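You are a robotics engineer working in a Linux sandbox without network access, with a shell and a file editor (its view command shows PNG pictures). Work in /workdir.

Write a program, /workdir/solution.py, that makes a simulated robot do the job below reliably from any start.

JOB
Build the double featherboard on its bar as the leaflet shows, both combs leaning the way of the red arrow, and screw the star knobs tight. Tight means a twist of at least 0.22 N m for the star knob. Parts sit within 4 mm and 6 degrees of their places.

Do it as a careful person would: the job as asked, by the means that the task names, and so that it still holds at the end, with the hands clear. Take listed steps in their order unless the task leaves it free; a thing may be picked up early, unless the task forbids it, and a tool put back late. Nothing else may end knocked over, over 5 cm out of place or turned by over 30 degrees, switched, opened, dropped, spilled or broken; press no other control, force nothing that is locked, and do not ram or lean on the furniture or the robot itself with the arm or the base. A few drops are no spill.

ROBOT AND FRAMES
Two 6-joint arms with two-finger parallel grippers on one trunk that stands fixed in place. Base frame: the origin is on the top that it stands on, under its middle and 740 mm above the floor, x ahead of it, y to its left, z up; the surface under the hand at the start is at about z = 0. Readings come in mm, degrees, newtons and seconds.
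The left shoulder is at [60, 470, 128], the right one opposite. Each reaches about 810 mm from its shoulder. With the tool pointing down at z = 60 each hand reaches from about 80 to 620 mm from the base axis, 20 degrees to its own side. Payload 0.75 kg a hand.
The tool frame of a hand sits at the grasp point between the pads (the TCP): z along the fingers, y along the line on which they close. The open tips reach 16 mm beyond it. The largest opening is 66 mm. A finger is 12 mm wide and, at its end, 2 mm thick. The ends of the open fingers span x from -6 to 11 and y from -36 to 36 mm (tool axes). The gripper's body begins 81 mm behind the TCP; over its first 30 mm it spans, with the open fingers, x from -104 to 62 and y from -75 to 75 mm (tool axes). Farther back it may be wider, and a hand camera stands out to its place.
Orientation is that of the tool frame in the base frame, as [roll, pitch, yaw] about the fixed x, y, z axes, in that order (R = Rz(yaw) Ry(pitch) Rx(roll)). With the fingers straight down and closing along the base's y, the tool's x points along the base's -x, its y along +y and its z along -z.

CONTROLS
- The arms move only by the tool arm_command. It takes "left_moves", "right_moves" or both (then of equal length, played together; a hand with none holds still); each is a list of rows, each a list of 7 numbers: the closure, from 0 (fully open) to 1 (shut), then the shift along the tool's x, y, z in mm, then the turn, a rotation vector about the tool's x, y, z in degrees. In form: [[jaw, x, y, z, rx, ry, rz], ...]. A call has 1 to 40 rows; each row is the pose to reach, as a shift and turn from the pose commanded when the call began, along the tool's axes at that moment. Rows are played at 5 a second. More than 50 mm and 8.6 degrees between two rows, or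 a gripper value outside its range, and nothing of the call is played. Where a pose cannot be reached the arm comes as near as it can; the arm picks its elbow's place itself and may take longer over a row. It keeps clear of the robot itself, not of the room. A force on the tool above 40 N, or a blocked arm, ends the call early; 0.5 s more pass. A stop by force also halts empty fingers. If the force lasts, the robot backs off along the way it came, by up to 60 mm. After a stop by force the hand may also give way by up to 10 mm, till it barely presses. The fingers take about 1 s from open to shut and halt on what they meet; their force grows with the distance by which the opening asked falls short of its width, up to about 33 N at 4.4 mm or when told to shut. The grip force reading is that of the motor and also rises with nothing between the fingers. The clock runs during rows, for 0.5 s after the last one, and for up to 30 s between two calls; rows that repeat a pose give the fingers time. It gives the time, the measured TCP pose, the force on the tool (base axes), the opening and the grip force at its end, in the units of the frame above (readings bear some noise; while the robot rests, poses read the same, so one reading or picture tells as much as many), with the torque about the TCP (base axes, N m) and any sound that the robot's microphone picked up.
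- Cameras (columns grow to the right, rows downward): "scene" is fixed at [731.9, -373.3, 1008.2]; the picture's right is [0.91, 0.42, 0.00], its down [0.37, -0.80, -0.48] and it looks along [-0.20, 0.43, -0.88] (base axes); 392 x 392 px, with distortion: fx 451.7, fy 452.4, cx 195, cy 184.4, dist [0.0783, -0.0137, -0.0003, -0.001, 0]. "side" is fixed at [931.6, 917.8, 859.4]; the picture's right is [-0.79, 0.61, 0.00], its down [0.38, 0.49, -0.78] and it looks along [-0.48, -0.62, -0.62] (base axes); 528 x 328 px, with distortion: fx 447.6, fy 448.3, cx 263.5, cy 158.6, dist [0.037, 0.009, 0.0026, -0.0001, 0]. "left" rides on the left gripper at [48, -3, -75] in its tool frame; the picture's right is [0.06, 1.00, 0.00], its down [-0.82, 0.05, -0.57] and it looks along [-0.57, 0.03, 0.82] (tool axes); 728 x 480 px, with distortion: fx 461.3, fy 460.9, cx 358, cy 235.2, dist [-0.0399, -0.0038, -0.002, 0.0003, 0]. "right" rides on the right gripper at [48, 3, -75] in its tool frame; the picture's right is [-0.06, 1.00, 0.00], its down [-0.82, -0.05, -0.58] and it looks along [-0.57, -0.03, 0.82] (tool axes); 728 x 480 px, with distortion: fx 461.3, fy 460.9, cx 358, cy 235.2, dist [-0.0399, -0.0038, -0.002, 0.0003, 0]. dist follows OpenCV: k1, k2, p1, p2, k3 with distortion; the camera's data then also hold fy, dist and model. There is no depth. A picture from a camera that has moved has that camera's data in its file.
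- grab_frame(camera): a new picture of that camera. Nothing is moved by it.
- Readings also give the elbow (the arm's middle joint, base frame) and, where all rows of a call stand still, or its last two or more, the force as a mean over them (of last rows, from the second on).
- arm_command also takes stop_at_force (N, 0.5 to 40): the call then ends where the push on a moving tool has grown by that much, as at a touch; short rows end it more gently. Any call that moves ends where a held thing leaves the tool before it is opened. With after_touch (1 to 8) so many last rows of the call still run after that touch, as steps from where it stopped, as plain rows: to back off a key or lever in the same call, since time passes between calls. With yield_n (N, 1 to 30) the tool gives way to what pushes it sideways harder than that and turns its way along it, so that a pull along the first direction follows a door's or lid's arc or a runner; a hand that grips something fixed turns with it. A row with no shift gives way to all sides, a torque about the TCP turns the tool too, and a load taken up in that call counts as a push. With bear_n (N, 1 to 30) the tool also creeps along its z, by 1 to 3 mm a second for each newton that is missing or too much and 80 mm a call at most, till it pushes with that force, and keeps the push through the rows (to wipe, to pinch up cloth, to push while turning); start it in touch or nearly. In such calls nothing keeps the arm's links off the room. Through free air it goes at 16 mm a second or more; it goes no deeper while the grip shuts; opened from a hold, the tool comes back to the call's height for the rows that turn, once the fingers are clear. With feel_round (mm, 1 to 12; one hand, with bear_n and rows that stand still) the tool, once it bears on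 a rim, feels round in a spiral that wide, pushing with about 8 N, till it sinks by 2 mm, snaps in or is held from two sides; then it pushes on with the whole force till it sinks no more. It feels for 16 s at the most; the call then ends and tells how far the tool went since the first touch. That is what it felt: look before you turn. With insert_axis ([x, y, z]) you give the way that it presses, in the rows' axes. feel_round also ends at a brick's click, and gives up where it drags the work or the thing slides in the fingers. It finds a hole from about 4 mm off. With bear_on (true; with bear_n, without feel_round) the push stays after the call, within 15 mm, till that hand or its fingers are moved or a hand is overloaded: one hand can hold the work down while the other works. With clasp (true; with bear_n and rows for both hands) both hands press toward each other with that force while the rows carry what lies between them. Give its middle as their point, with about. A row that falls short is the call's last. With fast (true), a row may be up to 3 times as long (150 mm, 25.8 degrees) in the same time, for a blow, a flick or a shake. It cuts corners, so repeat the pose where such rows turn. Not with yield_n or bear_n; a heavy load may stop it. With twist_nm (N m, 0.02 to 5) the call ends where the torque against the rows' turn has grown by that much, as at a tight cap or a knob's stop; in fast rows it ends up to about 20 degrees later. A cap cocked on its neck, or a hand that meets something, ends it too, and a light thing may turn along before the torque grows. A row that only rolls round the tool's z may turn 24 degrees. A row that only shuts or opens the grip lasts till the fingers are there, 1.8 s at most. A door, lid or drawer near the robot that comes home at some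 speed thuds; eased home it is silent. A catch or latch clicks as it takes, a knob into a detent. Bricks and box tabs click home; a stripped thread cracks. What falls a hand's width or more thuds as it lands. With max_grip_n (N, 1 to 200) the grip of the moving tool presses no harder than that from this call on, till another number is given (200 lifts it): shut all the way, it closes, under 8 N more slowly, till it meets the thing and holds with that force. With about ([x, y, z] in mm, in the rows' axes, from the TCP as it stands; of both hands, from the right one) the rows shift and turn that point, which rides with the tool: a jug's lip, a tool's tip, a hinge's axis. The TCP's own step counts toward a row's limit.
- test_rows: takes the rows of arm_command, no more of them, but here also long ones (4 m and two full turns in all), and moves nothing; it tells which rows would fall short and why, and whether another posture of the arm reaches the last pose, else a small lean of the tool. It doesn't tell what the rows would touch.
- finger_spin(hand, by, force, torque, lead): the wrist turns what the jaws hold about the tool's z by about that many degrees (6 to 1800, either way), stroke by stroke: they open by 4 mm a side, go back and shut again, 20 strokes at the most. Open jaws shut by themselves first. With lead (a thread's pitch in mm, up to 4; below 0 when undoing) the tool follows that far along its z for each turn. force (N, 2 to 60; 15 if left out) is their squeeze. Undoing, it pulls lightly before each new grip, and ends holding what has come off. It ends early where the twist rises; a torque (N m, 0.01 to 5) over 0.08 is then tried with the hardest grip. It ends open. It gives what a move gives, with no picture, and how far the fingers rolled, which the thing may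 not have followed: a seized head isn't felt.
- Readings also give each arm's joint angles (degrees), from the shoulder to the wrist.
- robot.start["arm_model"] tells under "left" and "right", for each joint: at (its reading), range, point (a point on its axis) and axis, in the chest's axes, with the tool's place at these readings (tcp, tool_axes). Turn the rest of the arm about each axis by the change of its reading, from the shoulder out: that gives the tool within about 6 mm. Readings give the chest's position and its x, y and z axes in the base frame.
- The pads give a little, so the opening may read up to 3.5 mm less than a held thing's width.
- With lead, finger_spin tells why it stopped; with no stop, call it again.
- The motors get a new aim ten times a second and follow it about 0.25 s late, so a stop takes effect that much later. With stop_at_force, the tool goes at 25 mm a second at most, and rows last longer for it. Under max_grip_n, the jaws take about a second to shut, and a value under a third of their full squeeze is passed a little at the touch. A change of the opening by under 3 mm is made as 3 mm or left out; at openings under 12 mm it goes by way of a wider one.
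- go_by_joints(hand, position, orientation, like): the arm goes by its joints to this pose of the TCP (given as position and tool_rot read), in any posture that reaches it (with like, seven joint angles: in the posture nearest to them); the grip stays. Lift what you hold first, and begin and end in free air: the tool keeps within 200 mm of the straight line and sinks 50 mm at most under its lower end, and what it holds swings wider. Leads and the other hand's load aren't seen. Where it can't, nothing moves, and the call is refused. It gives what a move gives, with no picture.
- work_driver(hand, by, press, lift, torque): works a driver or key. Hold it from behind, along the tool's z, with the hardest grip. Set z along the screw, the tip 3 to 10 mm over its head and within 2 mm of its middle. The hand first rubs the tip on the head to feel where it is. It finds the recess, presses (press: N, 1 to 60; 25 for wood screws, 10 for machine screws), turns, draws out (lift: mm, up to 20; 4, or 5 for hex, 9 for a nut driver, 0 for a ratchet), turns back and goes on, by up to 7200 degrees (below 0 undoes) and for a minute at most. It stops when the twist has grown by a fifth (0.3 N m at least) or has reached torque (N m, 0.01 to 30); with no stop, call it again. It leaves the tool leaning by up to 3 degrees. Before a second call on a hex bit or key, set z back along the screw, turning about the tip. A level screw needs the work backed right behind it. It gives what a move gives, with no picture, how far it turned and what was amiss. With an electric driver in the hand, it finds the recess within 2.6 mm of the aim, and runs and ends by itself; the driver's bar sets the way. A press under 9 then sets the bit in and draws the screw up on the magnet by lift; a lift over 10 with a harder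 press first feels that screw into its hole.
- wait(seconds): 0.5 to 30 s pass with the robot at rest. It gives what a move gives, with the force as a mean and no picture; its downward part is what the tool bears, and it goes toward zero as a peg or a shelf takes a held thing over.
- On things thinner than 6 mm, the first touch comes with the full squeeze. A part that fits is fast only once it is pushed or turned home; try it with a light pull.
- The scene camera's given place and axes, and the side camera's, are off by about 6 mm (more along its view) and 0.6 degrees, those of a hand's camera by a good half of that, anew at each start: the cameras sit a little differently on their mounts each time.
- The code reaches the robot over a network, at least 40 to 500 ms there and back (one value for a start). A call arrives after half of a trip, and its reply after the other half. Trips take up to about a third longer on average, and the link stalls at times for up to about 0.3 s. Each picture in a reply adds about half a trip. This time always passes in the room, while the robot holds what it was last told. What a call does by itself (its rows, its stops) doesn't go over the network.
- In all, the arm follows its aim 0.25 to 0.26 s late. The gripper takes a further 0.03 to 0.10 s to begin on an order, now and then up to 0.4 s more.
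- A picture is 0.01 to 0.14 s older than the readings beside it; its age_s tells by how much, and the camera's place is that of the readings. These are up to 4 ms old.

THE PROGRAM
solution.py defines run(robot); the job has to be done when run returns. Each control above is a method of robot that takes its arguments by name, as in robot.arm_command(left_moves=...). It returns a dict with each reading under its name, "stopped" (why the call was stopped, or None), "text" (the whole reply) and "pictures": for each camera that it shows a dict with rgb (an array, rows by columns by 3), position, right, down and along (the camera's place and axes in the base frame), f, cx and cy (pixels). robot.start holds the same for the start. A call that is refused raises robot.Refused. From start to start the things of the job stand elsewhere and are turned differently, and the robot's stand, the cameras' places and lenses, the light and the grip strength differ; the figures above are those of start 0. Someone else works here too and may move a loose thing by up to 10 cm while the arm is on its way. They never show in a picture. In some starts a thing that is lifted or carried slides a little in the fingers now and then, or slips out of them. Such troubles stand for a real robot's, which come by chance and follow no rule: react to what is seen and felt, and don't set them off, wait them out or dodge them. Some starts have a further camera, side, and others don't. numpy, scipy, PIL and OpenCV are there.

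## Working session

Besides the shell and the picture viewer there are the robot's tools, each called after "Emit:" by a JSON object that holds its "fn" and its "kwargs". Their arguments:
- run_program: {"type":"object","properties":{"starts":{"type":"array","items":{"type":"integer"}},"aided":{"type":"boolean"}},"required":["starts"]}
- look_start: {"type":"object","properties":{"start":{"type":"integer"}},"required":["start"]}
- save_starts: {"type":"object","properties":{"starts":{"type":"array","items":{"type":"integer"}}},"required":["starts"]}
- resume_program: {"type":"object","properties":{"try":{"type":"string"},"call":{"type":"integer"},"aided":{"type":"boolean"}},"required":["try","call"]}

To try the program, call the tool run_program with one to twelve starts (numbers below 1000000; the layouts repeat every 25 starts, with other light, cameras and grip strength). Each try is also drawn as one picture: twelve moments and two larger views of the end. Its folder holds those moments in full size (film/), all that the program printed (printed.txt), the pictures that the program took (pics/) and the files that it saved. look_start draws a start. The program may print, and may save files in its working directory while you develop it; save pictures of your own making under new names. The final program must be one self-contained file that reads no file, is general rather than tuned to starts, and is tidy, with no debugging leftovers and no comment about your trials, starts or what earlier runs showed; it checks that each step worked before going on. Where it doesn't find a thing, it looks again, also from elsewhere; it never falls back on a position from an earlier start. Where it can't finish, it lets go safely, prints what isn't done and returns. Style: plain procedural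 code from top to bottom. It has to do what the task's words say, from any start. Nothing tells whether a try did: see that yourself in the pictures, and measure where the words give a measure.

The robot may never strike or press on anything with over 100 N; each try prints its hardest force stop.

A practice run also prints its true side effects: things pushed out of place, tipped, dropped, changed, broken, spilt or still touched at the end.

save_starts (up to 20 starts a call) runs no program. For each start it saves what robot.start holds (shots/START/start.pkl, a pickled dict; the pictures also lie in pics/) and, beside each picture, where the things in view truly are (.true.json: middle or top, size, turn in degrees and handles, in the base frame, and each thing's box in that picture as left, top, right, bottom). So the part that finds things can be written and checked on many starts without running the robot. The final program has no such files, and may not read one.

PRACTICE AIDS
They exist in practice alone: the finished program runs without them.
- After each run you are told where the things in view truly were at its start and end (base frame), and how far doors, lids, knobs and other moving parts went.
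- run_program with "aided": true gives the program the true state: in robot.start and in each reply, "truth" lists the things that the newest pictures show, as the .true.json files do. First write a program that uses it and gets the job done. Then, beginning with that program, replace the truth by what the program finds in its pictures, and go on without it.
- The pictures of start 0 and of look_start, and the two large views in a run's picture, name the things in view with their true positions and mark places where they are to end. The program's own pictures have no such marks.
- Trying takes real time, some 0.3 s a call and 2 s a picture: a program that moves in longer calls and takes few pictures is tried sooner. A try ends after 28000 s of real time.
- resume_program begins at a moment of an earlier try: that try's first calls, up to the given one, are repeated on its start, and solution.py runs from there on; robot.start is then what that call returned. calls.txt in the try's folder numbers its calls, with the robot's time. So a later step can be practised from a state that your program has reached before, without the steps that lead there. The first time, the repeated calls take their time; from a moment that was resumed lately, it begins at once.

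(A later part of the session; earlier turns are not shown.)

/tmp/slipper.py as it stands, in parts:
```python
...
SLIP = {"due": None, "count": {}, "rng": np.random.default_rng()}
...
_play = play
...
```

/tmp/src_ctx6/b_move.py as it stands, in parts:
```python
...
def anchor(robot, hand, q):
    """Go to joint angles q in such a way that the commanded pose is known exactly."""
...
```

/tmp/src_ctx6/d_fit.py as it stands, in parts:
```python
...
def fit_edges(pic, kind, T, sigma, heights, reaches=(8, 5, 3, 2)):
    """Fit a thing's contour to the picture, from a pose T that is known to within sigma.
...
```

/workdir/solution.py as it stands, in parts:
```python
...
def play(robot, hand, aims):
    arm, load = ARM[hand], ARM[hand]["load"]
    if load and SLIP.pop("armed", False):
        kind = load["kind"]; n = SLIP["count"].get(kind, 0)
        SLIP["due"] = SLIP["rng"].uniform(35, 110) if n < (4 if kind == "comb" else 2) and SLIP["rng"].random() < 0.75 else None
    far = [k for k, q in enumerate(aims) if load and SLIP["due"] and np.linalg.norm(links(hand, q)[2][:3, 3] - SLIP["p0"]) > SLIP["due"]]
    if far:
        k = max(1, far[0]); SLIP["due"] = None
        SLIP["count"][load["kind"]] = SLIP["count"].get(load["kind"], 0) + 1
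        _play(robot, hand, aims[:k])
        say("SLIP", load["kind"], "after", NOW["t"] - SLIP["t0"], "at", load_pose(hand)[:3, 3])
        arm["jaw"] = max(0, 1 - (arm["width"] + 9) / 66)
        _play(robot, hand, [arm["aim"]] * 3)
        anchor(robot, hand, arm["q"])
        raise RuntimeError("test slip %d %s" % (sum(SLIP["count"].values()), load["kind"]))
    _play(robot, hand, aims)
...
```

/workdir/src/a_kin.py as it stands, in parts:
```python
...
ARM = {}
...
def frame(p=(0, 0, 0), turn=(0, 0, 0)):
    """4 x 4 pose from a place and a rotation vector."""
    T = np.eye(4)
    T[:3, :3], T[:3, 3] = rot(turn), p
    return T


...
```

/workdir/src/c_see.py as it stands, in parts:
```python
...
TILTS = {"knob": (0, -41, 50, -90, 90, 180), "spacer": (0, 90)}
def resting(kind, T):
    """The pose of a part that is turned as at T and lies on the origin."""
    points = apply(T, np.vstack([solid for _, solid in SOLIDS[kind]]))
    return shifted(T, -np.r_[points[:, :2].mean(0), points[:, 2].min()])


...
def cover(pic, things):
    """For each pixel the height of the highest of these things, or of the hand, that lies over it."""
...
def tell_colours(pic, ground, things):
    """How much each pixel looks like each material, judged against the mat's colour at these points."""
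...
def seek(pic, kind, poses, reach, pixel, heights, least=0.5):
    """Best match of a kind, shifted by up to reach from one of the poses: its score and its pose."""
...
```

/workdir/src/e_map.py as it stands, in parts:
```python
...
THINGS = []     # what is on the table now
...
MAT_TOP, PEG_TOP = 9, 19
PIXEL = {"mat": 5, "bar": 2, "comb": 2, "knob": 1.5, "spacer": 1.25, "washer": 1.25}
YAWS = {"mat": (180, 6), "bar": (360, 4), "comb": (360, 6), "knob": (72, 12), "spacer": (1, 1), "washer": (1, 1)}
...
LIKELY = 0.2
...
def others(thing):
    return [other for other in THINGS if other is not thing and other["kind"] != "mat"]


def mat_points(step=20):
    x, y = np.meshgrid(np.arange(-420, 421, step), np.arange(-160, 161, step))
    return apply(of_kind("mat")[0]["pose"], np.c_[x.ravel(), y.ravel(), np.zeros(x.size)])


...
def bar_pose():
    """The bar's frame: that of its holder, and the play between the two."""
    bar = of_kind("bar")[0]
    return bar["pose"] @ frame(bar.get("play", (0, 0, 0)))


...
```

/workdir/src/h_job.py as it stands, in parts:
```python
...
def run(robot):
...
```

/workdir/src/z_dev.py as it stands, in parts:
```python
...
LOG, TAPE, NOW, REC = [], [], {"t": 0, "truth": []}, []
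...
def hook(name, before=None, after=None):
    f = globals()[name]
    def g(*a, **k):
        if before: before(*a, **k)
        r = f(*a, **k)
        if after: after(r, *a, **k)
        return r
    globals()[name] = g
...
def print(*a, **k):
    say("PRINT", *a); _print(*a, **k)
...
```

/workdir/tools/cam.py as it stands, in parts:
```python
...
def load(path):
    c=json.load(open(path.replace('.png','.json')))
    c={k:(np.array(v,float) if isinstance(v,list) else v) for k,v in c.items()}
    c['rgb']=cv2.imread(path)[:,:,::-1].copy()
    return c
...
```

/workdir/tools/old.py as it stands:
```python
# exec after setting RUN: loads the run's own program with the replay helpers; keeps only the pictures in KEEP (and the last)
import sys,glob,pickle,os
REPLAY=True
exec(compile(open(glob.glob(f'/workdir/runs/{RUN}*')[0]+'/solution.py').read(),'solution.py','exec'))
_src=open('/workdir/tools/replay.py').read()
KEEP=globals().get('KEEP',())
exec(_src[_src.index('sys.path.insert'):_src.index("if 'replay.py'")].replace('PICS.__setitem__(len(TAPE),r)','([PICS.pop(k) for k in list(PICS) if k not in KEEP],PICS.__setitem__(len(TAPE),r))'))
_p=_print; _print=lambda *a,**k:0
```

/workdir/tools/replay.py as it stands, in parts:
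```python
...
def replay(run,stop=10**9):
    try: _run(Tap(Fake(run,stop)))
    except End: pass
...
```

Emit:
{"fn": "run_program", "kwargs": {"starts": [132,133,134,135,136,137,138,139,140,141,142,143], "aided": true}}

```text
start 132: the program ran to its end; ended at 5843 s after 1639 calls; force stops 0; side effects: none; picture: runs/038_start132/film.png
truly, at the start (base frame, mm): ash featherboard middle [438.0, -255.0, 18.0], turned -14.0 degrees; ash featherboard middle [476.0, 359.0, 18.0], turned 7.0 degrees; walnut spacer middle [441.0, -145.0, 18.0], turned -31.0 degrees; thick brass washer middle [580.0, -215.0, 21.0], turned 90.0 degrees; walnut spacer middle [599.0, 258.0, 18.0], turned -91.0 degrees; thick brass washer middle [580.0, 305.0, 21.0], turned 90.0 degrees; star knob middle [651.0, 50.0, 20.0], turned 166.0 degrees; star knob middle [622.0, 351.0, 20.0], turned 173.0 degrees; featherboard leaflet middle [210.0, -15.0, 133.0], turned 100.0 degrees; mitre slot bar middle [505.0, 45.0, 49.0], turned 90.0 degrees; featherboard kit board middle [550.0, 45.0, 12.0], turned 90.0 degrees
truly, at the end (base frame, mm): ash featherboard middle [500.0, 46.0, 64.0], turned 90.0 degrees; ash featherboard middle [497.0, 45.0, 28.0], turned 90.0 degrees; walnut spacer middle [506.0, -1.0, 46.0], turned -31.0 degrees; thick brass washer middle [505.0, 0.0, 74.0], turned 116.0 degrees; thick brass washer middle [506.0, 90.0, 74.0], turned 68.0 degrees; star knob middle [632.0, 54.0, 22.0], turned 174.0 degrees; star knob middle [622.0, 351.0, 20.0], turned 173.0 degrees
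Trouble: test slip 1 comb
Trouble: test slip 2 comb
Trouble: test slip 3 comb
Trouble: test slip 4 comb
Trouble: test slip 5 washer
Trouble: test slip 6 washer
Trouble: test slip 7 knob
Trouble: a knob is not to be found
Trouble: a knob is not to be found
Trouble: a knob is not to be found
Trouble: a knob is not to be found
Trouble: a knob is not to be found
Trouble: a knob is not to be found
Not done: a knob could not be fitted

start 133: the program ran to its end; ended at 2861 s after 1184 calls; force stops 0; side effects: none; picture: runs/038_start133/film.png
truly, at the start (base frame, mm): ash featherboard middle [440.0, -138.0, 18.0], turned -82.0 degrees; ash featherboard middle [433.0, 337.0, 18.0], turned -177.0 degrees; walnut spacer middle [567.0, -272.0, 18.0], turned 83.0 degrees; thick brass washer middle [580.0, -215.0, 21.0], turned 90.0 degrees; walnut spacer middle [436.0, 231.0, 18.0], turned 26.0 degrees; thick brass washer middle [580.0, 305.0, 21.0], turned 90.0 degrees; star knob middle [703.0, -229.0, 20.0], turned 167.0 degrees; star knob middle [713.0, 94.0, 20.0], turned -14.0 degrees; featherboard leaflet middle [248.0, -19.0, 133.0], turned 85.0 degrees; mitre slot bar middle [505.0, 45.0, 49.0], turned 90.0 degrees; featherboard kit board middle [550.0, 45.0, 12.0], turned 90.0 degrees
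truly, at the end (base frame, mm): ash featherboard middle [499.0, 46.0, 64.0], turned 89.0 degrees; ash featherboard middle [499.0, 46.0, 28.0], turned 89.0 degrees; walnut spacer middle [506.0, -1.0, 46.0], turned 176.0 degrees; thick brass washer middle [505.0, 0.0, 74.0], turned 103.0 degrees; walnut spacer middle [506.0, 90.0, 46.0], turned 8.0 degrees; thick brass washer middle [505.0, 89.0, 74.0], turned 61.0 degrees; star knob middle [504.0, 0.0, 94.0], turned 170.0 degrees; star knob middle [505.0, 88.0, 94.0], turned -100.0 degrees
Trouble: test slip 1 comb
Trouble: test slip 2 comb
Trouble: test slip 3 comb
Trouble: test slip 4 comb
Trouble: test slip 5 spacer
Trouble: test slip 6 spacer
Trouble: test slip 7 washer
Trouble: test slip 8 washer
Trouble: test slip 9 knob
Trouble: test slip 10 knob
The featherboard is built and both knobs are tight.

start 134: the program ran to its end; ended at 2904 s after 1156 calls; force stops 0; side effects: none; picture: runs/038_start134/film.png
truly, at the start (base frame, mm): ash featherboard middle [425.0, -183.0, 18.0], turned 80.0 degrees; ash featherboard middle [443.0, 272.0, 18.0], turned -48.0 degrees; walnut spacer middle [513.0, -265.0, 18.0], turned 81.0 degrees; thick brass washer middle [580.0, -215.0, 21.0], turned 90.0 degrees; walnut spacer middle [560.0, 347.0, 18.0], turned -4.0 degrees; thick brass washer middle [580.0, 305.0, 21.0], turned 90.0 degrees; star knob middle [670.0, 163.0, 20.0], turned 116.0 degrees; star knob middle [636.0, -7.0, 20.0], turned 156.0 degrees; featherboard leaflet middle [216.0, -22.0, 133.0], turned 85.0 degrees; mitre slot bar middle [505.0, 45.0, 49.0], turned 90.0 degrees; featherboard kit board middle [550.0, 45.0, 12.0], turned 90.0 degrees
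truly, at the end (base frame, mm): ash featherboard middle [499.0, 46.0, 28.0], turned 90.0 degrees; ash featherboard middle [499.0, 45.0, 64.0], turned 90.0 degrees; thick brass washer middle [505.0, 0.0, 74.0], turned 104.0 degrees; walnut spacer middle [505.0, 90.0, 46.0], turned 176.0 degrees; thick brass washer middle [506.0, 90.0, 74.0], turned 61.0 degrees; star knob middle [505.0, 91.0, 94.0], turned 82.0 degrees; star knob middle [506.0, 1.0, 94.0], turned 28.0 degrees
Trouble: test slip 1 comb
Trouble: test slip 2 comb
Trouble: test slip 3 spacer
Trouble: test slip 4 spacer
Trouble: test slip 5 comb
Trouble: test slip 6 comb
Trouble: test slip 7 knob
Trouble: test slip 8 knob
Trouble: a knob has left the fingers
The featherboard is built and both knobs are tight.

start 135: the program ran to its end; ended at 2712 s after 1027 calls; force stops 0; side effects: none; picture: runs/038_start135/film.png
truly, at the start (base frame, mm): ash featherboard middle [409.0, -226.0, 18.0], turned -69.0 degrees; ash featherboard middle [467.0, 232.0, 18.0], turned 92.0 degrees; walnut spacer middle [535.0, -265.0, 18.0], turned -102.0 degrees; thick brass washer middle [580.0, -215.0, 21.0], turned 90.0 degrees; walnut spacer middle [531.0, 285.0, 18.0], turned -73.0 degrees; thick brass washer middle [580.0, 305.0, 21.0], turned 90.0 degrees; star knob middle [671.0, 8.0, 20.0], turned 129.0 degrees; star knob middle [677.0, -60.0, 20.0], turned 56.0 degrees; featherboard leaflet middle [217.0, 113.0, 133.0], turned 77.0 degrees; mitre slot bar middle [505.0, 45.0, 49.0], turned 90.0 degrees; featherboard kit board middle [550.0, 45.0, 12.0], turned 90.0 degrees
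truly, at the end (base frame, mm): ash featherboard middle [498.0, 46.0, 64.0], turned 88.0 degrees; ash featherboard middle [496.0, 45.0, 28.0], turned 90.0 degrees; walnut spacer middle [506.0, 0.0, 46.0], turned -110.0 degrees; thick brass washer middle [506.0, 0.0, 74.0], turned 84.0 degrees; walnut spacer middle [504.0, 90.0, 46.0], turned -108.0 degrees; thick brass washer middle [505.0, 90.0, 74.0], turned 72.0 degrees; star knob middle [671.0, 16.0, 20.0], turned 134.0 degrees; star knob middle [506.0, 1.0, 94.0], turned 62.0 degrees
Trouble: test slip 1 comb
Trouble: test slip 2 comb
Trouble: test slip 3 comb
Trouble: test slip 4 spacer
Trouble: test slip 5 spacer
Trouble: test slip 6 comb
Trouble: test slip 7 washer
Trouble: test slip 8 washer
Trouble: test slip 9 knob
Trouble: test slip 10 knob
Trouble: no grip brings a knob to its place
Trouble: no grip brings a knob to its place
Trouble: no grip brings a knob to its place
Trouble: no grip brings a knob to its place
Trouble: no grip brings a knob to its place
Trouble: no grip brings a knob to its place
Not done: a knob could not be fitted

start 136: the program ran to its end; ended at 3037 s after 1140 calls; force stops 0; side effects: none; picture: runs/038_start136/film.png
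truly, at the start (base frame, mm): ash featherboard middle [463.0, -241.0, 18.0], turned 71.0 degrees; ash featherboard middle [437.0, 328.0, 18.0], turned -151.0 degrees; walnut spacer middle [602.0, -276.0, 18.0], turned -52.0 degrees; thick brass washer middle [580.0, -215.0, 21.0], turned 90.0 degrees; walnut spacer middle [580.0, 256.0, 18.0], turned 50.0 degrees; thick brass washer middle [580.0, 305.0, 21.0], turned 90.0 degrees; star knob middle [705.0, 139.0, 20.0], turned -39.0 degrees; star knob middle [681.0, 307.0, 20.0], turned -98.0 degrees; featherboard leaflet middle [214.0, 4.0, 133.0], turned 85.0 degrees; mitre slot bar middle [505.0, 45.0, 49.0], turned 90.0 degrees; featherboard kit board middle [550.0, 45.0, 12.0], turned 90.0 degrees
truly, at the end (base frame, mm): ash featherboard middle [498.0, 45.0, 64.0], turned 90.0 degrees; ash featherboard middle [500.0, 45.0, 28.0], turned 90.0 degrees; walnut spacer middle [506.0, 0.0, 46.0], turned -39.0 degrees; thick brass washer middle [505.0, 0.0, 74.0], turned 115.0 degrees; walnut spacer middle [506.0, 90.0, 46.0], turned 31.0 degrees; thick brass washer middle [505.0, 89.0, 74.0], turned 59.0 degrees; star knob middle [506.0, -2.0, 94.0], turned -63.0 degrees; star knob middle [504.0, 89.0, 94.0], turned -134.0 degrees
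Trouble: test slip 1 comb
Trouble: test slip 2 comb
Trouble: test slip 3 spacer
Trouble: the left arm was stopped: stopped in row 5 (left hand): the held thing left the tool; the commanded pose is now the measured one
Trouble: test slip 4 spacer
Trouble: test slip 5 comb
Trouble: test slip 6 comb
Trouble: test slip 7 washer
Trouble: test slip 8 washer
Trouble: test slip 9 knob
Trouble: test slip 10 knob
The featherboard is built and both knobs are tight.

start 137: the program ran to its end; ended at 5099 s after 1619 calls; force stops 0; side effects: none; picture: runs/038_start137/film.png
truly, at the start (base frame, mm): ash featherboard middle [367.0, -188.0, 18.0], turned -94.0 degrees; ash featherboard middle [388.0, 363.0, 18.0], turned -57.0 degrees; walnut spacer middle [460.0, -134.0, 18.0], turned 63.0 degrees; thick brass washer middle [530.0, -165.0, 21.0], turned 90.0 degrees; walnut spacer middle [480.0, 341.0, 18.0], turned 10.0 degrees; thick brass washer middle [530.0, 355.0, 21.0], turned 90.0 degrees; star knob middle [666.0, 78.0, 20.0], turned -108.0 degrees; star knob middle [626.0, 384.0, 20.0], turned 24.0 degrees; mitre slot bar middle [455.0, 95.0, 49.0], turned 90.0 degrees; featherboard leaflet middle [179.0, 77.0, 133.0], turned 96.0 degrees; featherboard kit board middle [500.0, 95.0, 12.0], turned 90.0 degrees
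truly, at the end (base frame, mm): ash featherboard middle [450.0, 97.0, 64.0], turned 90.0 degrees; ash featherboard middle [448.0, 97.0, 28.0], turned 90.0 degrees; thick brass washer middle [530.0, -165.0, 21.0], turned 90.0 degrees; thick brass washer middle [462.0, 122.0, 74.0], turned -60.0 degrees; star knob middle [666.0, 78.0, 20.0], turned -109.0 degrees; star knob middle [626.0, 384.0, 20.0], turned 23.0 degrees
Trouble: test slip 1 spacer
Trouble: test slip 2 spacer
Trouble: test slip 3 comb
Trouble: the right arm was stopped: stopped in row 6 (right hand): the held thing left the tool; the commanded pose is now the measured one
Trouble: test slip 4 comb
Trouble: test slip 5 comb
Trouble: test slip 6 comb
Trouble: test slip 7 washer
Trouble: a washer is not to be found
Trouble: a washer is not to be found
Trouble: a washer is not to be found
Trouble: a washer is not to be found
Trouble: a washer is not to be found
Trouble: a washer does not sit in its place
Trouble: a washer is not to be found
Not done: a washer could not be fitted

start 138: the program ran to its end; ended at 5737 s after 1670 calls; force stops 0; side effects: none; picture: runs/038_start138/film.png
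truly, at the start (base frame, mm): ash featherboard middle [397.0, -167.0, 18.0], turned -168.0 degrees; ash featherboard middle [381.0, 371.0, 18.0], turned -169.0 degrees; walnut spacer middle [515.0, -90.0, 18.0], turned 90.0 degrees; thick brass washer middle [530.0, -165.0, 21.0], turned 90.0 degrees; walnut spacer middle [536.0, 314.0, 18.0], turned 173.0 degrees; thick brass washer middle [530.0, 355.0, 21.0], turned 90.0 degrees; star knob middle [581.0, -6.0, 20.0], turned -14.0 degrees; star knob middle [591.0, 57.0, 20.0], turned 21.0 degrees; featherboard leaflet middle [166.0, 111.0, 133.0], turned 91.0 degrees; mitre slot bar middle [455.0, 95.0, 49.0], turned 90.0 degrees; featherboard kit board middle [500.0, 95.0, 12.0], turned 90.0 degrees
truly, at the end (base frame, mm): ash featherboard middle [447.0, 96.0, 64.0], turned 90.0 degrees; ash featherboard middle [450.0, 95.0, 28.0], turned 90.0 degrees; thick brass washer middle [455.0, 50.0, 74.0], turned 102.0 degrees; thick brass washer middle [455.0, 139.0, 74.0], turned 122.0 degrees; star knob middle [544.0, 19.0, 24.0], turned 22.0 degrees; star knob middle [591.0, 57.0, 20.0], turned 21.0 degrees
Trouble: test slip 1 spacer
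Trouble: test slip 2 spacer
Trouble: test slip 3 comb
Trouble: test slip 4 washer
Trouble: test slip 5 washer
Trouble: test slip 6 knob
Trouble: a knob is not to be found
Trouble: a knob is not to be found
Trouble: a knob is not to be found
Trouble: a knob is not to be found
Trouble: a knob is not to be found
Trouble: a knob is not to be found
Not done: a knob could not be fitted

start 139: the program ran to its end; ended at 3205 s after 1134 calls; force stops 0; side effects: none; picture: runs/038_start139/film.png
truly, at the start (base frame, mm): ash featherboard middle [436.0, -158.0, 18.0], turned 159.0 degrees; ash featherboard middle [471.0, 264.0, 18.0], turned -120.0 degrees; walnut spacer middle [542.0, -172.0, 18.0], turned 0.0 degrees; thick brass washer middle [580.0, -215.0, 21.0], turned 90.0 degrees; walnut spacer middle [575.0, 230.0, 18.0], turned 90.0 degrees; thick brass washer middle [580.0, 305.0, 21.0], turned 90.0 degrees; star knob middle [677.0, -204.0, 20.0], turned 7.0 degrees; star knob middle [677.0, -32.0, 20.0], turned 0.0 degrees; featherboard leaflet middle [239.0, 140.0, 133.0], turned 86.0 degrees; mitre slot bar middle [505.0, 45.0, 49.0], turned 90.0 degrees; featherboard kit board middle [550.0, 45.0, 12.0], turned 90.0 degrees
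truly, at the end (base frame, mm): ash featherboard middle [499.0, 45.0, 64.0], turned 90.0 degrees; ash featherboard middle [497.0, 45.0, 28.0], turned 90.0 degrees; walnut spacer middle [505.0, -1.0, 46.0], turned 15.0 degrees; thick brass washer middle [505.0, 0.0, 74.0], turned 105.0 degrees; walnut spacer middle [505.0, 89.0, 46.0], turned 70.0 degrees; thick brass washer middle [506.0, 90.0, 74.0], turned 60.0 degrees; star knob middle [677.0, -204.0, 20.0], turned 7.0 degrees; star knob middle [695.0, -26.0, 22.0], turned -20.0 degrees
Trouble: test slip 1 comb
Trouble: test slip 2 comb
Trouble: test slip 3 comb
Trouble: test slip 4 comb
Trouble: test slip 5 spacer
Trouble: test slip 6 spacer
Trouble: test slip 7 washer
Trouble: test slip 8 washer
Trouble: test slip 9 knob
Trouble: no grip takes a fallen knob
Trouble: no grip takes a fallen knob
Trouble: no grip takes a fallen knob
Trouble: no grip takes a fallen knob
Trouble: no grip takes a fallen knob
Trouble: no grip takes a fallen knob
Not done: a knob could not be fitted

start 140: the program ran to its end; ended at 3084 s after 1156 calls; force stops 0; side effects: none; picture: runs/038_start140/film.png
truly, at the start (base frame, mm): ash featherboard middle [470.0, -344.0, 18.0], turned -46.0 degrees; ash featherboard middle [408.0, 156.0, 18.0], turned 67.0 degrees; walnut spacer middle [429.0, -243.0, 18.0], turned 2.0 degrees; thick brass washer middle [580.0, -315.0, 21.0], turned 90.0 degrees; walnut spacer middle [536.0, 183.0, 18.0], turned 7.0 degrees; thick brass washer middle [580.0, 205.0, 21.0], turned 90.0 degrees; star knob middle [705.0, -132.0, 20.0], turned 39.0 degrees; star knob middle [551.0, 281.0, 20.0], turned -107.0 degrees; featherboard leaflet middle [206.0, -86.0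, 133.0], turned 79.0 degrees; mitre slot bar middle [505.0, -55.0, 49.0], turned 90.0 degrees; featherboard kit board middle [550.0, -55.0, 12.0], turned 90.0 degrees
truly, at the end (base frame, mm): ash featherboard middle [498.0, -54.0, 28.0], turned 90.0 degrees; ash featherboard middle [499.0, -55.0, 64.0], turned 91.0 degrees; walnut spacer middle [505.0, -100.0, 46.0], turned -32.0 degrees; thick brass washer middle [506.0, -100.0, 74.0], turned 120.0 degrees; walnut spacer middle [505.0, -10.0, 46.0], turned -7.0 degrees; thick brass washer middle [505.0, -10.0, 74.0], turned 92.0 degrees; star knob middle [506.0, -99.0, 94.0], turned 63.0 degrees; star knob middle [504.0, -11.0, 94.0], turned -134.0 degrees
Trouble: test slip 1 comb
Trouble: test slip 2 comb
Trouble: test slip 3 comb
Trouble: test slip 4 spacer
Trouble: test slip 5 spacer
Trouble: test slip 6 comb
Trouble: test slip 7 washer
Trouble: test slip 8 washer
Trouble: test slip 9 knob
Trouble: test slip 10 knob
The featherboard is built and both knobs are tight.

start 141: the program ran to its end; ended at 3390 s after 1276 calls; force stops 0; side effects: none; picture: runs/038_start141/film.png
truly, at the start (base frame, mm): ash featherboard middle [422.0, -209.0, 18.0], turned 12.0 degrees; ash featherboard middle [449.0, 330.0, 18.0], turned 77.0 degrees; walnut spacer middle [545.0, -98.0, 18.0], turned 68.0 degrees; thick brass washer middle [530.0, -165.0, 21.0], turned 90.0 degrees; walnut spacer middle [549.0, 287.0, 18.0], turned -40.0 degrees; thick brass washer middle [530.0, 355.0, 21.0], turned 90.0 degrees; star knob middle [510.0, 214.0, 20.0], turned -121.0 degrees; star knob middle [652.0, 225.0, 20.0], turned -90.0 degrees; mitre slot bar middle [455.0, 95.0, 49.0],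 turned 90.0 degrees; featherboard leaflet middle [192.0, 73.0, 133.0], turned 85.0 degrees; featherboard kit board middle [500.0, 95.0, 12.0], turned 90.0 degrees
truly, at the end (base frame, mm): ash featherboard middle [449.0, 94.0, 64.0], turned 90.0 degrees; ash featherboard middle [449.0, 95.0, 28.0], turned 90.0 degrees; thick brass washer middle [455.0, 50.0, 74.0], turned 118.0 degrees; thick brass washer middle [456.0, 139.0, 74.0], turned 92.0 degrees; star knob middle [455.0, 138.0, 94.0], turned -99.0 degrees; star knob middle [455.0, 48.0, 94.0], turned -99.0 degrees
Trouble: test slip 1 comb
Trouble: test slip 2 comb
Trouble: test slip 3 comb
Trouble: test slip 4 comb
Trouble: test slip 5 spacer
Trouble: test slip 6 spacer
Trouble: test slip 7 washer
Trouble: a washer is not to be found
Trouble: test slip 8 washer
Trouble: test slip 9 knob
Trouble: test slip 10 knob
The featherboard is built and both knobs are tight.

start 142: the program ran to its end; ended at 2495 s after 986 calls; force stops 0; side effects: none; picture: runs/038_start142/film.png
truly, at the start (base frame, mm): ash featherboard middle [458.0, -205.0, 18.0], turned 94.0 degrees; ash featherboard middle [462.0, 299.0, 18.0], turned -93.0 degrees; walnut spacer middle [527.0, -203.0, 18.0], turned 76.0 degrees; thick brass washer middle [580.0, -215.0, 21.0], turned 90.0 degrees; walnut spacer middle [530.0, 269.0, 18.0], turned 166.0 degrees; thick brass washer middle [580.0, 305.0, 21.0], turned 90.0 degrees; star knob middle [565.0, -130.0, 20.0], turned 13.0 degrees; star knob middle [669.0, 67.0, 20.0], turned 97.0 degrees; featherboard leaflet middle [225.0, 4.0, 133.0], turned 82.0 degrees; mitre slot bar middle [505.0, 45.0, 49.0], turned 90.0 degrees; featherboard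 kit board middle [550.0, 45.0, 12.0], turned 90.0 degrees
truly, at the end (base frame, mm): ash featherboard middle [500.0, 46.0, 64.0], turned 90.0 degrees; ash featherboard middle [496.0, 46.0, 28.0], turned 90.0 degrees; walnut spacer middle [506.0, 1.0, 46.0], turned 105.0 degrees; thick brass washer middle [506.0, 1.0, 74.0], turned 105.0 degrees; walnut spacer middle [505.0, 90.0, 46.0], turned 144.0 degrees; thick brass washer middle [505.0, 90.0, 74.0], turned 90.0 degrees; star knob middle [506.0, 1.0, 94.0], turned 28.0 degrees; star knob middle [505.0, 92.0, 94.0], turned 84.0 degrees
Trouble: test slip 1 comb
Trouble: test slip 2 comb
Trouble: test slip 3 comb
Trouble: test slip 4 comb
Trouble: test slip 5 spacer
Trouble: test slip 6 spacer
Trouble: test slip 7 washer
Trouble: test slip 8 knob
Trouble: test slip 9 knob
The featherboard is built and both knobs are tight.

start 143: the program ran to its end; ended at 2156 s after 919 calls; force stops 0; side effects: none; picture: runs/038_start143/film.png
truly, at the start (base frame, mm): ash featherboard middle [362.0, -163.0, 18.0], turned 81.0 degrees; ash featherboard middle [365.0, 281.0, 18.0], turned -100.0 degrees; walnut spacer middle [518.0, -118.0, 18.0], turned 4.0 degrees; thick brass washer middle [530.0, -165.0, 21.0], turned 90.0 degrees; walnut spacer middle [525.0, 280.0, 18.0], turned 90.0 degrees; thick brass washer middle [530.0, 355.0, 21.0], turned 90.0 degrees; star knob middle [607.0, 213.0, 20.0], turned -36.0 degrees; star knob middle [650.0, 136.0, 20.0], turned -87.0 degrees; featherboard leaflet middle [175.0, 95.0, 133.0], turned 85.0 degrees; mitre slot bar middle [455.0, 95.0, 49.0], turned 90.0 degrees; featherboard kit board middle [500.0, 95.0, 12.0], turned 90.0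 degrees
truly, at the end (base frame, mm): ash featherboard middle [450.0, 95.0, 64.0], turned 90.0 degrees; ash featherboard middle [448.0, 95.0, 28.0], turned 90.0 degrees; walnut spacer middle [455.0, 50.0, 46.0], turned 17.0 degrees; thick brass washer middle [455.0, 50.0, 74.0], turned 111.0 degrees; walnut spacer middle [455.0, 139.0, 46.0], turned 60.0 degrees; thick brass washer middle [455.0, 140.0, 74.0], turned 61.0 degrees; star knob middle [456.0, 139.0, 94.0], turned -63.0 degrees; star knob middle [455.0, 49.0, 94.0], turned -99.0 degrees
Trouble: test slip 1 comb
Trouble: test slip 2 comb
Trouble: test slip 3 washer
Trouble: test slip 4 washer
Trouble: test slip 5 knob
Trouble: test slip 6 knob
Trouble: a knob has left the fingers
The featherboard is built and both knobs are tight.
```

```bash
cd /workdir; for s in 132 138; do f=runs/038_start$s/log.txt; n=$(grep -n "SLIP" $f | tail -1 | cut -d: -f1); echo == $s; sed -n "$n,\$p" $f | grep -E "SLIP|add_from|visit|lie|sweep|PRINT" | sed -E 's/ +/ /g; s/truth //; s/ z \[[^]]*\]//' | cut -c1-190 | head -22; done
```

```text
== 132
1800.6 #684 SLIP knob after 6.1 at [634.26 44.69 54.61]
1803.4 #686 PRINT Trouble: test slip 7 knob
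1808.1 #689 visit knob [502.85 94.07 82.61]
1894.3 #709 visited False [502.85 94.07 82.61] [632.0, 54.0, 22.0] yaw 174.0 tilt 41 [['load']]
1894.3 #709 visit knob [503.02 4.06 82.72]
1978.8 #727 visited False [503.02 4.06 82.72] [632.0, 54.0, 22.0] yaw 174.0 tilt 41 [['load']]
1978.8 #727 visit knob [620.02 355.62 8.94]
1988.5 #733 lie True [620.43 355.39 9. ] tilt 0 az 0 ['f0.92', 'f0.93', 'f0.93', 'f0.93'] [['kn', 'f0.92', 'u1']] [622.0, 351.0, 20.0] yaw 173.0 tilt 0
1988.5 #733 visited True [620.43 355.39 9. ] [622.0, 351.0, 20.0] yaw 173.0 tilt 0 []
2005.5 #736 add_from knob (array([628., 57., 9.]), 0)
2005.5 #736 visit knob [627.73 56.71 9. ]
2041.0 #749 lie False [627.73 56.71 9. ] tilt 0 az 0 ['f0.39', 'f0.39', 'f0.40', 'f0.43'] [] [632.0, 54.0, 22.0] yaw 174.0 tilt 41
2041.0 #749 visited False [627.73 56.71 9. ] [632.0, 54.0, 22.0] yaw 174.0 tilt 41 []
2061.8 #753 add_from knob (array([641., 46., 9.]), 6)
2061.8 #753 visit knob [640.65 46.22 9. ]
2164.0 #775 lie False [640.65 46.22 9. ] tilt 0 az 0 ['f0.34', 'f0.35', 'f0.35', 'f0.36'] [] [632.0, 54.0, 22.0] yaw 174.0 tilt 41
2164.0 #775 visited False [640.65 46.22 9. ] [632.0, 54.0, 22.0] yaw 174.0 tilt 41 []
2164.0 #775 sweep knob
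2198.9 #781 add_from knob (array([469., -16., 9.]), 48)
2198.9 #781 add_from knob (array([466., 9., 9.]), 46)
2198.9 #781 add_from knob (array([466., -42., 9.]), 50)
2204.4 #784 add_from knob (array([630., 64., 9.]), 22)
== 138
1654.9 #701 SLIP knob after 4.8 at [549.93 10.81 62.39]
1657.2 #703 PRINT Trouble: test slip 6 knob
1661.3 #706 visit knob [450.3 139.77 82.72]
1763.3 #729 visited False [450.3 139.77 82.72] [544.0, 19.0, 24.0] yaw 22.0 tilt 42 [['load']]
1763.3 #729 visit knob [450.6 49.67 82.71]
1848.7 #749 visited False [450.6 49.67 82.71] [544.0, 19.0, 24.0] yaw 22.0 tilt 42 [['load']]
1862.4 #752 add_from knob (array([532., 18., 9.]), 55)
1862.4 #752 visit knob [532.08 17.79 9. ]
1962.1 #775 visited False [532.08 17.79 9. ] [544.0, 19.0, 24.0] yaw 22.0 tilt 42 [['load'], ['kn', 'c+', 'f0.44', 'X']]
1978.5 #778 add_from knob (array([539., 18., 9.]), 0)
1978.5 #778 visit knob [539.33 17.52 9. ]
2076.8 #800 visited False [539.33 17.52 9. ] [544.0, 19.0, 24.0] yaw 22.0 tilt 42 [['load'], ['kn', 'c+', 'f0.42', 'X']]
2076.8 #800 sweep knob
2108.1 #806 add_from knob (array([578., 32., 9.]), 58)
2108.1 #806 add_from knob None
2108.1 #806 add_from knob None
2139.0 #812 add_from knob (array([535., 20., 9.]), 60)
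2139.0 #812 add_from knob (array([535., 20., 9.]), 60)
2139.0 #812 add_from knob (array([535., 20., 9.]), 60)
2144.4 #815 add_from knob (array([539., 28., 9.]), 7)
2144.4 #815 add_from knob (array([416., 140., 9.]), 23)
2144.4 #815 add_from knob (array([539., 29., 9.]), 6)
```

```bash
cd /workdir; for s in 137 139 141; do f=runs/038_start$s/log.txt; n=$(grep -n "SLIP" $f | tail -1 | cut -d: -f1); [ $s = 141 ] && n=$(grep -n "SLIP washer" $f | head -1 | cut -d: -f1); echo == $s; sed -n "$n,\$p" $f | grep -E "SLIP|add_from|visited|lie|sweep|PRINT|PLAN" | sed -E 's/ +/ /g; s/truth //; s/ z \[[^]]*\]//' | cut -c1-190 | head -14; done; cat tools/grabpics.py
```

```text
== 137
1735.6 #686 SLIP washer after 3.9 at [538.16 346.13 48.47]
1737.8 #688 PRINT Trouble: test slip 7 washer
1822.0 #711 visited False [465.67 141.2 72.23] [529.0, 343.0, 18.0] yaw 90.0 tilt 38 [['load']]
1906.1 #731 visited False [465.82 51.19 72.22] [530.0, -165.0, 21.0] yaw 90.0 tilt 0 [['load']]
1919.4 #734 add_from washer (array([534., 349., 9.]), 0)
1943.5 #744 visited False [533.62 348.71 9. ] [529.0, 343.0, 18.0] yaw 90.0 tilt 38 [['load'], ['wa', 'c+', 'f0.65', 'X']]
1948.8 #746 add_from washer (array([537., 338., 9.]), 0)
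1973.3 #756 visited False [536.88 337.98 9. ] [529.0, 343.0, 18.0] yaw 90.0 tilt 38 [['load'], ['wa', 'c+', 'f0.61', 'X']]
1973.3 #756 sweep washer
1993.7 #761 add_from washer (array([ 666., -238., 9.]), 0)
1993.7 #761 add_from washer (array([ 657., -238., 19.]), 0)
1993.7 #761 add_from washer None
2025.3 #767 add_from washer (array([ 668., -310., 9.]), 0)
2025.3 #767 add_from washer (array([ 656., -220., 19.]), 0)
== 139
2514.6 #939 SLIP knob after 5.2 at [678.62 -26.83 49.75]
2517.2 #941 PRINT Trouble: test slip 9 knob
2636.3 #968 visited False [504.63 94.38 82.73] [695.0, -26.0, 22.0] yaw -20.0 tilt 50 [['load']]
2723.6 #988 visited False [505.08 4.3 82.76] [695.0, -26.0, 22.0] yaw -20.0 tilt 50 [['load']]
2761.4 #997 lie True [ 678.58 -198.51 9. ] tilt 0 az 0 ['f0.91', 'f0.91', 'f0.91', 'f0.91'] [['kn', 'f0.91', 'u1']] [677.0, -204.0, 20.0] yaw 7.0 tilt 0
2761.4 #997 visited True [ 678.58 -198.51 9. ] [677.0, -204.0, 20.0] yaw 7.0 tilt 0 []
2780.4 #1000 add_from knob (array([698., -16., 9.]), 37)
2884.0 #1023 lie False [697.69 -16.36 9. ] tilt 0 az 0 [] [] [695.0, -26.0, 22.0] yaw -20.0 tilt 50
2893.5 #1027 lie False [697.69 -16.36 9. ] tilt 0 az 0 ['f0.41', 'f0.43', 'f0.43', 'f0.44'] [] [695.0, -26.0, 22.0] yaw -20.0 tilt 50
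2893.5 #1027 visited False [697.69 -16.36 9. ] [695.0, -26.0, 22.0] yaw -20.0 tilt 50 []
2912.6 #1030 add_from knob (array([697., -22., 9.]), 59)
3016.9 #1054 lie False [696.79 -22.36 9. ] tilt 0 az 0 ['f0.47', 'f0.50', 'f0.50', 'f0.52'] [] [695.0, -26.0, 22.0] yaw -20.0 tilt 50
3025.2 #1057 lie True [688.6 -22.29 15.32] tilt 49 az 28 ['f0.70', 'f0.75', 'f0.75', 'f0.75'] [['kn', 'f0.75', 'u0']] [695.0, -26.0, 22.0] yaw -20.0 tilt 50
3025.2 #1057 visited True [688.6 -22.29 15.32] [695.0, -26.0, 22.0] yaw -20.0 tilt 50 []
== 141
1570.3 #629 SLIP washer after 4.3 at [535.62 344.26 48.2 ]
1572.7 #631 PRINT Trouble: test slip 7 washer
1659.0 #654 visited False [462.1 138.87 72.24] [528.0, 343.0, 18.0] yaw 88.0 tilt 40 [['load']]
1746.5 #674 visited False [462.25 48.77 72.37] [530.0, -165.0, 21.0] yaw 90.0 tilt 0 [['load']]
1760.5 #677 add_from washer (array([530., 343., 9.]), 0)
1785.6 #687 visited False [530.4 342.78 9. ] [528.0, 343.0, 18.0] yaw 88.0 tilt 40 [['load'], ['wa', 'c+', 'f0.66', 'X']]
1791.1 #689 add_from washer (array([ 533., -149., 9.]), 0)
1882.3 #710 visited False [ 533.14 -148.72 9. ] [530.0, -165.0, 21.0] yaw 90.0 tilt 0 [['load'], ['wa', 'c-', 'X']]
1882.3 #710 sweep washer
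1889.0 #713 add_from washer None
1889.0 #713 add_from washer None
1889.0 #713 add_from washer None
1921.1 #719 add_from washer (array([ 664., -237., 9.]), 0)
1921.1 #719 add_from washer (array([ 654., -225., 19.]), 0)
# grabpics.py RUN FROM TO: hand pictures (with camera poses, map and truth) of a run -> /tmp/pics_RUN.pkl
import sys
RUN=sys.argv[1]; exec(open('/workdir/tools/old.py').read())
OUT=[]
def aft(r,pic):
    if len(TAPE)<int(sys.argv[2]): return
    d={k:v for k,v in pic.items() if k not in('rgb','smooth','colours','view')}
    OUT.append(dict(run=RUN,call=len(TAPE),hand=pic['view']['hand'],load=bool(ARM[pic['view']['hand']]['load']),pic=d,png=cv2.imencode('.png',pic['rgb'])[1],things=[dict(kind=t['kind'],pose=t['pose'].copy(),**({'place':1} if 'place' in t else {})) for t in THINGS],truth=NOW['truth']))
hook('sight_all',after=aft)
try: replay(RUN,int(sys.argv[3]))
except Exception as e: _p('ERR',repr(e))
pickle.dump(OUT,open(f'/tmp/pics_{RUN}.pkl','wb')); _p(RUN,len(OUT))
```

```bash
cd /workdir; cat tools/old.py | head -30; cat /tmp/f1.py; for a in "038_start132 730 780" "038_start138 750 803" "038_start139 998 1060"; do OMP_NUM_THREADS=1 timeout 280 python3 tools/grabpics.py $a 2>&1 | tail -2; done
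```

```text
# exec after setting RUN: loads the run's own program with the replay helpers; keeps only the pictures in KEEP (and the last)
import sys,glob,pickle,os
REPLAY=True
exec(compile(open(glob.glob(f'/workdir/runs/{RUN}*')[0]+'/solution.py').read(),'solution.py','exec'))
_src=open('/workdir/tools/replay.py').read()
KEEP=globals().get('KEEP',())
exec(_src[_src.index('sys.path.insert'):_src.index("if 'replay.py'")].replace('PICS.__setitem__(len(TAPE),r)','([PICS.pop(k) for k in list(PICS) if k not in KEEP],PICS.__setitem__(len(TAPE),r))'))
_p=_print; _print=lambda *a,**k:0
exec(open('/tmp/f0.py').read().split("if __name__")[0])
import time
PIXEL={"knob":1.5,"spacer":1.25}
TILTS={"knob":(0,-41,50,-90,90,180),"spacer":(0,90)}
def resting(kind,tilt):
    T=frame(turn=(tilt,0,0)); points=apply(T,np.vstack([solid for _,solid in SOLIDS[kind]]))
    return shifted(T,[0,-points[:,1].mean(),-points[:,2].min()])
seen=[]
for s,pic,t,p,at,far in fallen(sys.argv[1]):
    if any(np.linalg.norm(pic['eye'][:3,3]-e)<15 and k==t['tilt'] for e,k in seen): continue
    seen.append((pic['eye'][:3,3],t['tilt'])); t0=time.time(); kind='knob'
    heights=cover(pic,others(None)); sc,B=seek(pic,kind,turned(frame((p[0]+9,p[1]-7,9)),range(0,72,12)),60,1.5,heights,.35)
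    o='%d t%d d%d s%.2f |'%(s['call'],t['tilt'],far,sc); F=[]
    for tilt in TILTS[kind]:
        angles=range(0,360,20) if tilt%180 else range(0,72,12)
        M=[seek(pic,kind,[A],12,1.5,heights,.35) for A in turned(frame(B[:3,3])@resting(kind,tilt),angles)]
        M=[seek(pic,kind,[frame(B[:3,3],(0,0,a))@resting(kind,tilt)],12,1.5,heights,.35) for a in angles]
        fits=[fit_edges(pic,kind,A,[2,2,2,4,4,4],heights) for _,A in M]
        k=max(range(len(fits)),key=lambda k:fits[k]['share'] if fits[k] else 0); f=fits[k]
        if f: o+=' %d: %.2f/%d c%.2f'%(tilt,f['share'],f['hits'],M[k][0]); F.append(f)
    if F: P=max(F,key=lambda f:f['share'])['pose']; print(o,'|',apply(P,(0,0,11))-p,'tilt %.0f az %.0f'%(np.degrees(np.arccos(P[2,2])),bearing(P[:3,2])),'%.1fs'%(time.time()-t0))
038_start132 0
038_start138 0
038_start139 0
```

```bash
cd /workdir; python3 - <<'E'
import pickle,cv2,numpy as np
def pics(run,a,b):
    st,tape=pickle.load(open(f'runs/{run}/tape.pkl','rb')); o=[]
    for i in range(a-1,b):
        n,k,r=tape[i]
        if n=='grab_frame' and k['camera'] in('left','right'):
            im=cv2.imdecode(r['pictures'][k['camera']]['rgb'],1)[...,::-1].copy(); im=cv2.resize(im,(364,240),interpolation=cv2.INTER_AREA); cv2.putText(im,f'{run[-3:]} {i+1} {k["camera"]}',(4,16),0,.5,(0,0,255),1); o.append(im)
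    return o
o=pics('038_start132',754,775)[:4]+pics('038_start138',753,775)[:4]+pics('038_start139',1001,1027)[-4:]
print(len(o))
while len(o)<12: o.append(o[0]*0)
cv2.imwrite('/workdir/view/m.png',np.vstack([np.hstack(o[i:i+4]) for i in (0,4,8)]))
E
```

```text
12
```

View /workdir/view/m.png

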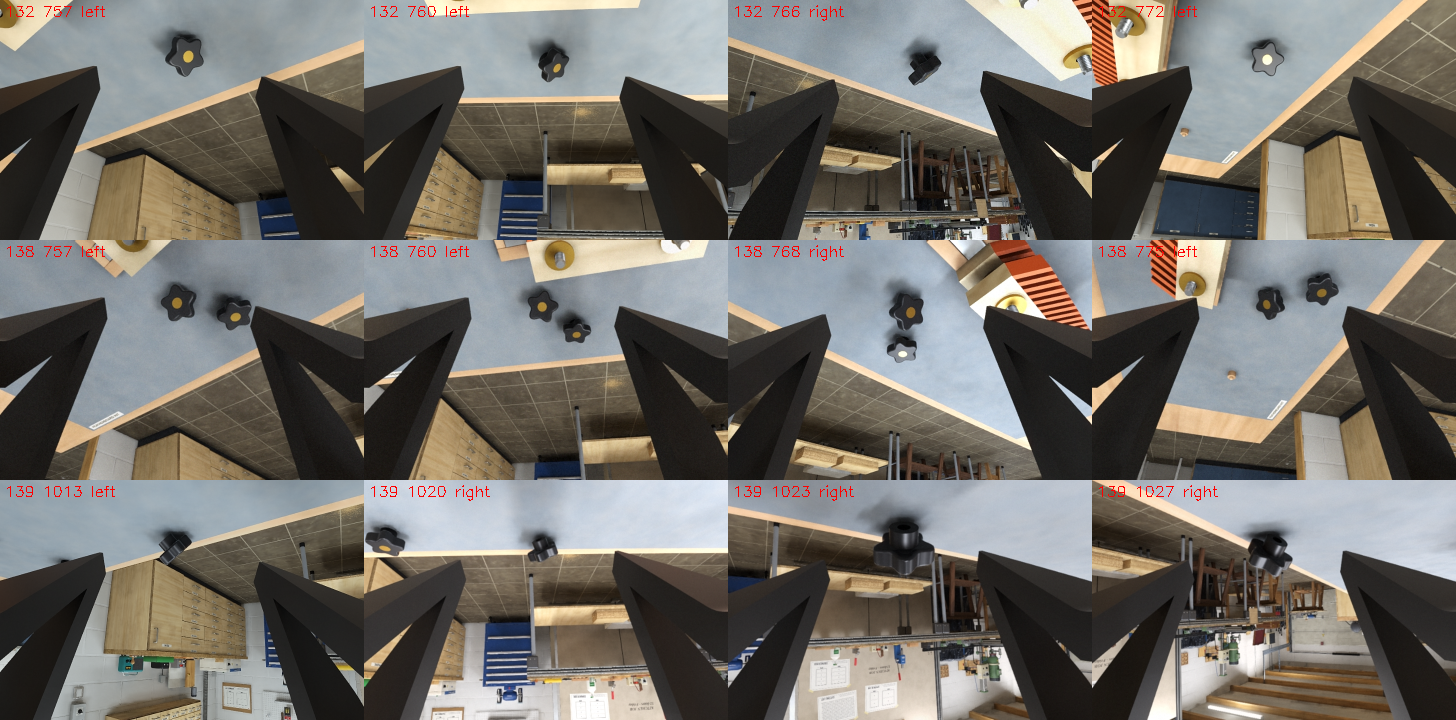

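```bash
cd /workdir; cat > tools/graball.py <<'E'
# graball.py RUN: pictures taken during each visit of a loose knob or spacer, with the map and the truth -> /tmp/visits_RUN.pkl
import sys,re
RUN=sys.argv[1]; exec(open('/workdir/tools/old.py').read())
_d=glob.glob(f'/workdir/runs/{RUN}*')[0]; _tape=pickle.load(open(_d+'/tape.pkl','rb'))[1]
_rows={}
for l in open(_d+'/log.txt'):
    if ' SLIP ' in l: n=int(l.split()[1][1:]); k=_tape[n-1][1]; _rows[n]=len(list(k.values())[0])
del _tape
if 'SLIP' in globals():
  def play(robot,hand,aims):
    arm=ARM[hand]; k=_rows.get(len(TAPE)+1)
    if k and len(aims):
        SLIP["count"]["x"]=SLIP["count"].get("x",0)+1
        _play(robot,hand,aims[:k]); arm["jaw"]=max(0,1-(arm["width"]+9)/66); _play(robot,hand,[arm["aim"]]*3); anchor(robot,hand,arm["q"])
        raise RuntimeError("test slip %d"%SLIP["count"]["x"])
    _play(robot,hand,aims)
OUT=[]; CUR=[]
def b(robot,t):
    if t['kind'] in TILTS and 'place' not in t: CUR.append(dict(run=RUN,call=len(TAPE),kind=t['kind'],pose=t['pose'].copy(),pics=[],things=[dict(kind=o['kind'],pose=o['pose'].copy()) for o in THINGS if o is not t],bar=bar_pose()))
def a(r,robot,t):
    if CUR: OUT.append(dict(CUR.pop(),seen=r,end=t['pose'].copy(),truth=NOW['truth']))
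def aft(r,pic):
    if CUR: CUR[-1]['pics'].append(dict({k:v for k,v in pic.items() if k not in('rgb','smooth','colours','view')},png=cv2.imencode('.png',pic['rgb'])[1]))
hook('sight_all',after=aft); hook('visit',b,a)
try: replay(RUN,int(sys.argv[2]) if len(sys.argv)>2 else 10**6)
except Exception as e: _p('ERR',repr(e))
pickle.dump(OUT,open(f'/tmp/visits_{RUN}.pkl','wb')); _p(RUN,len(TAPE),len(OUT))
E
sed -n 1,40p tools/replay.py | cut -c1-220; time OMP_NUM_THREADS=1 timeout 500 python3 tools/graball.py 038_start132 900
```

```text
# replay a taped run through the present code; stops at call N (argv[2]) or where the calls differ
import sys,glob,pickle,os
REPLAY=True
for _f in sorted(glob.glob('/workdir/src/[a-w]_*.py'))+['/workdir/src/z_dev.py']: exec(compile(open(_f).read(),_f,'exec'))
sys.path.insert(0,'/workdir/tools')
from mont import mont
class End(BaseException): pass
class Fake:
    class Refused(Exception): pass
    def __init__(s,run,stop):
        s.start,s.T=pickle.load(open(glob.glob(f'/workdir/runs/{run}*/tape.pkl')[0],'rb')); s.k=0; s.stop=stop
    def __getattr__(s,name):
        def call(**k):
            if s.k>=min(s.stop,len(s.T)): raise End()
            n,a,o=s.T[s.k]
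            if n!=name or sorted(a)!=sorted(k): _print('diverged at',s.k+1,n,name); raise End()
            s.k+=1
            return dict(o,pictures={c:dict(p,rgb=cv2.imdecode(p['rgb'],1)) for c,p in o['pictures'].items()})
        return call
PICS={}
hook('hand_picture',after=lambda r,*a:PICS.__setitem__(len(TAPE),r))
def replay(run,stop=10**9):
    try: _run(Tap(Fake(run,stop)))
    except End: pass
def draw(pic,things,s=1,col=(0,255,0),im=None):
    if im is None: im=cv2.resize(pic['rgb'][:,:,::-1],None,fx=s,fy=s,interpolation=cv2.INTER_CUBIC)
    for t in things:
        for x,y in clear_edges(pic,t['kind'],t['pose'],cover(pic,others(t)))[1]: cv2.circle(im,(int((x+.5)*s),int((y+.5)*s)),1,col,-1)
    return im
if 'replay.py' in sys.argv[0]:
    replay(sys.argv[1],int(sys.argv[2]) if len(sys.argv)>2 else 10**9)
    _print('\n'.join(l[:220] for l in LOG[-int(sys.argv[3]) if len(sys.argv)>3 else -12:]))
038_start132 900 4
real	0m44.966s
user	0m44.612s
sys	0m0.320s
```

```bash
cd /workdir; ls runs | grep -E "^03[68]" | OMP_NUM_THREADS=1 timeout 575 xargs -P2 -I{} python3 tools/graball.py {} 1250 2>&1 | tail -22
```

```text
036_start124 401 6
036_start125 477 8
036_start126 907 5
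036_start127 517 11
036_start128 321 4
036_start129 372 5
036_start130 721 12
036_start131 973 9
038_start132 1250 12
038_start133 1184 6
038_start135 1027 11
038_start134 1156 8
038_start136 1140 8
038_start137 1250 2
038_start138 1250 9
038_start139 1134 15
038_start140 1156 7
038_start141 1250 5
038_start142 986 4
038_start143 919 2
```

```bash
cd /workdir; cat > /tmp/v0.py <<'E'
import glob,pickle,sys,time
for _f in sorted(glob.glob('/workdir/src/[a-w]_*.py')): exec(compile(open(_f).read(),_f,'exec'))
def load(v):
    THINGS[:]=v['things']; pics=[]
    for p in v['pics']:
        p=dict(p,rgb=cv2.imdecode(p['png'],1)); p['smooth']=cv2.GaussianBlur(p['rgb'].astype(np.float32),(0,0),.7); tell_colours(p,mat_points(),others(None)); pics.append(p)
    return pics
def true_of(v):
    ts=[t for t in v['truth'] if t['name'].endswith(v['kind'])]
    if not ts: return None
    t=min(ts,key=lambda t:np.linalg.norm(np.array(t['centre'][:2])-v['end'][:2,3])); return t if np.linalg.norm(np.array(t['centre'][:2])-v['end'][:2,3])<35 else None
def cands(pic,thing):
    kind, heights, fits = thing["kind"], cover(pic, others(thing)), []
    spot = seek(pic, kind, [frame((*thing["pose"][:2, 3], MAT_TOP))], 35, PIXEL[kind], heights, 0.35)[1][:3, 3]
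    for tilt in TILTS[kind]:
        o=[]
        for yaw in range(0, 360, 15) if tilt % 180 else range(0, *YAWS[kind]):
            T = frame(spot, (0, 0, yaw)) @ resting(kind, frame(turn=(tilt, 0, 0)))
            score, T = seek(pic, kind, [T], 12, PIXEL[kind], heights, 0.35)
            fit = score > LIKELY and fit_edges(pic, kind, T, [2, 2, 2, 4, 4, 4], heights, (14, 8, 5, 3, 2))
            o += [fit] if fit and fit["hits"] > 30 else []
        fits+=sorted(o,key=lambda f:-f['share'])[:2]
    return fits
def job(f):
    out=[]
    for v in pickle.load(open(f,'rb')):
        t=true_of(v)
        if v['kind']!='knob' or not v['pics']: continue
        pics=load(v); thing=dict(kind='knob',pose=v['end']); hs=[cover(p,others(None)) for p in pics]; C=[]
        for k,p in enumerate(pics):
            for c in cands(p,thing):
                fs=[fit_edges(q,'knob',c['pose'],[2,2,2,3,3,3],h) for q,h in zip(pics,hs)]
                C.append((k,c['pose'],c['share'],[(x['share'],x['hits']) if x else (0,0) for x in fs]))
        out.append(dict(run=v['run'],call=v['call'],truth=t,seen=v['seen'],end=v['end'],C=C,far=[np.linalg.norm(p['eye'][:3,3]-v['end'][:3,3]) for p in pics]))
    return out
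if __name__=='__main__':
    from multiprocessing import Pool
    R=sum(Pool(2).map(job,sorted(glob.glob('/tmp/visits_*.pkl')),1),[]); pickle.dump(R,open('/tmp/v0.pkl','wb')); print(len(R))
E
time OMP_NUM_THREADS=1 timeout 575 python3 /tmp/v0.py
```

```text
112
real	4m57.163s
user	9m30.417s
sys	0m0.895s
```

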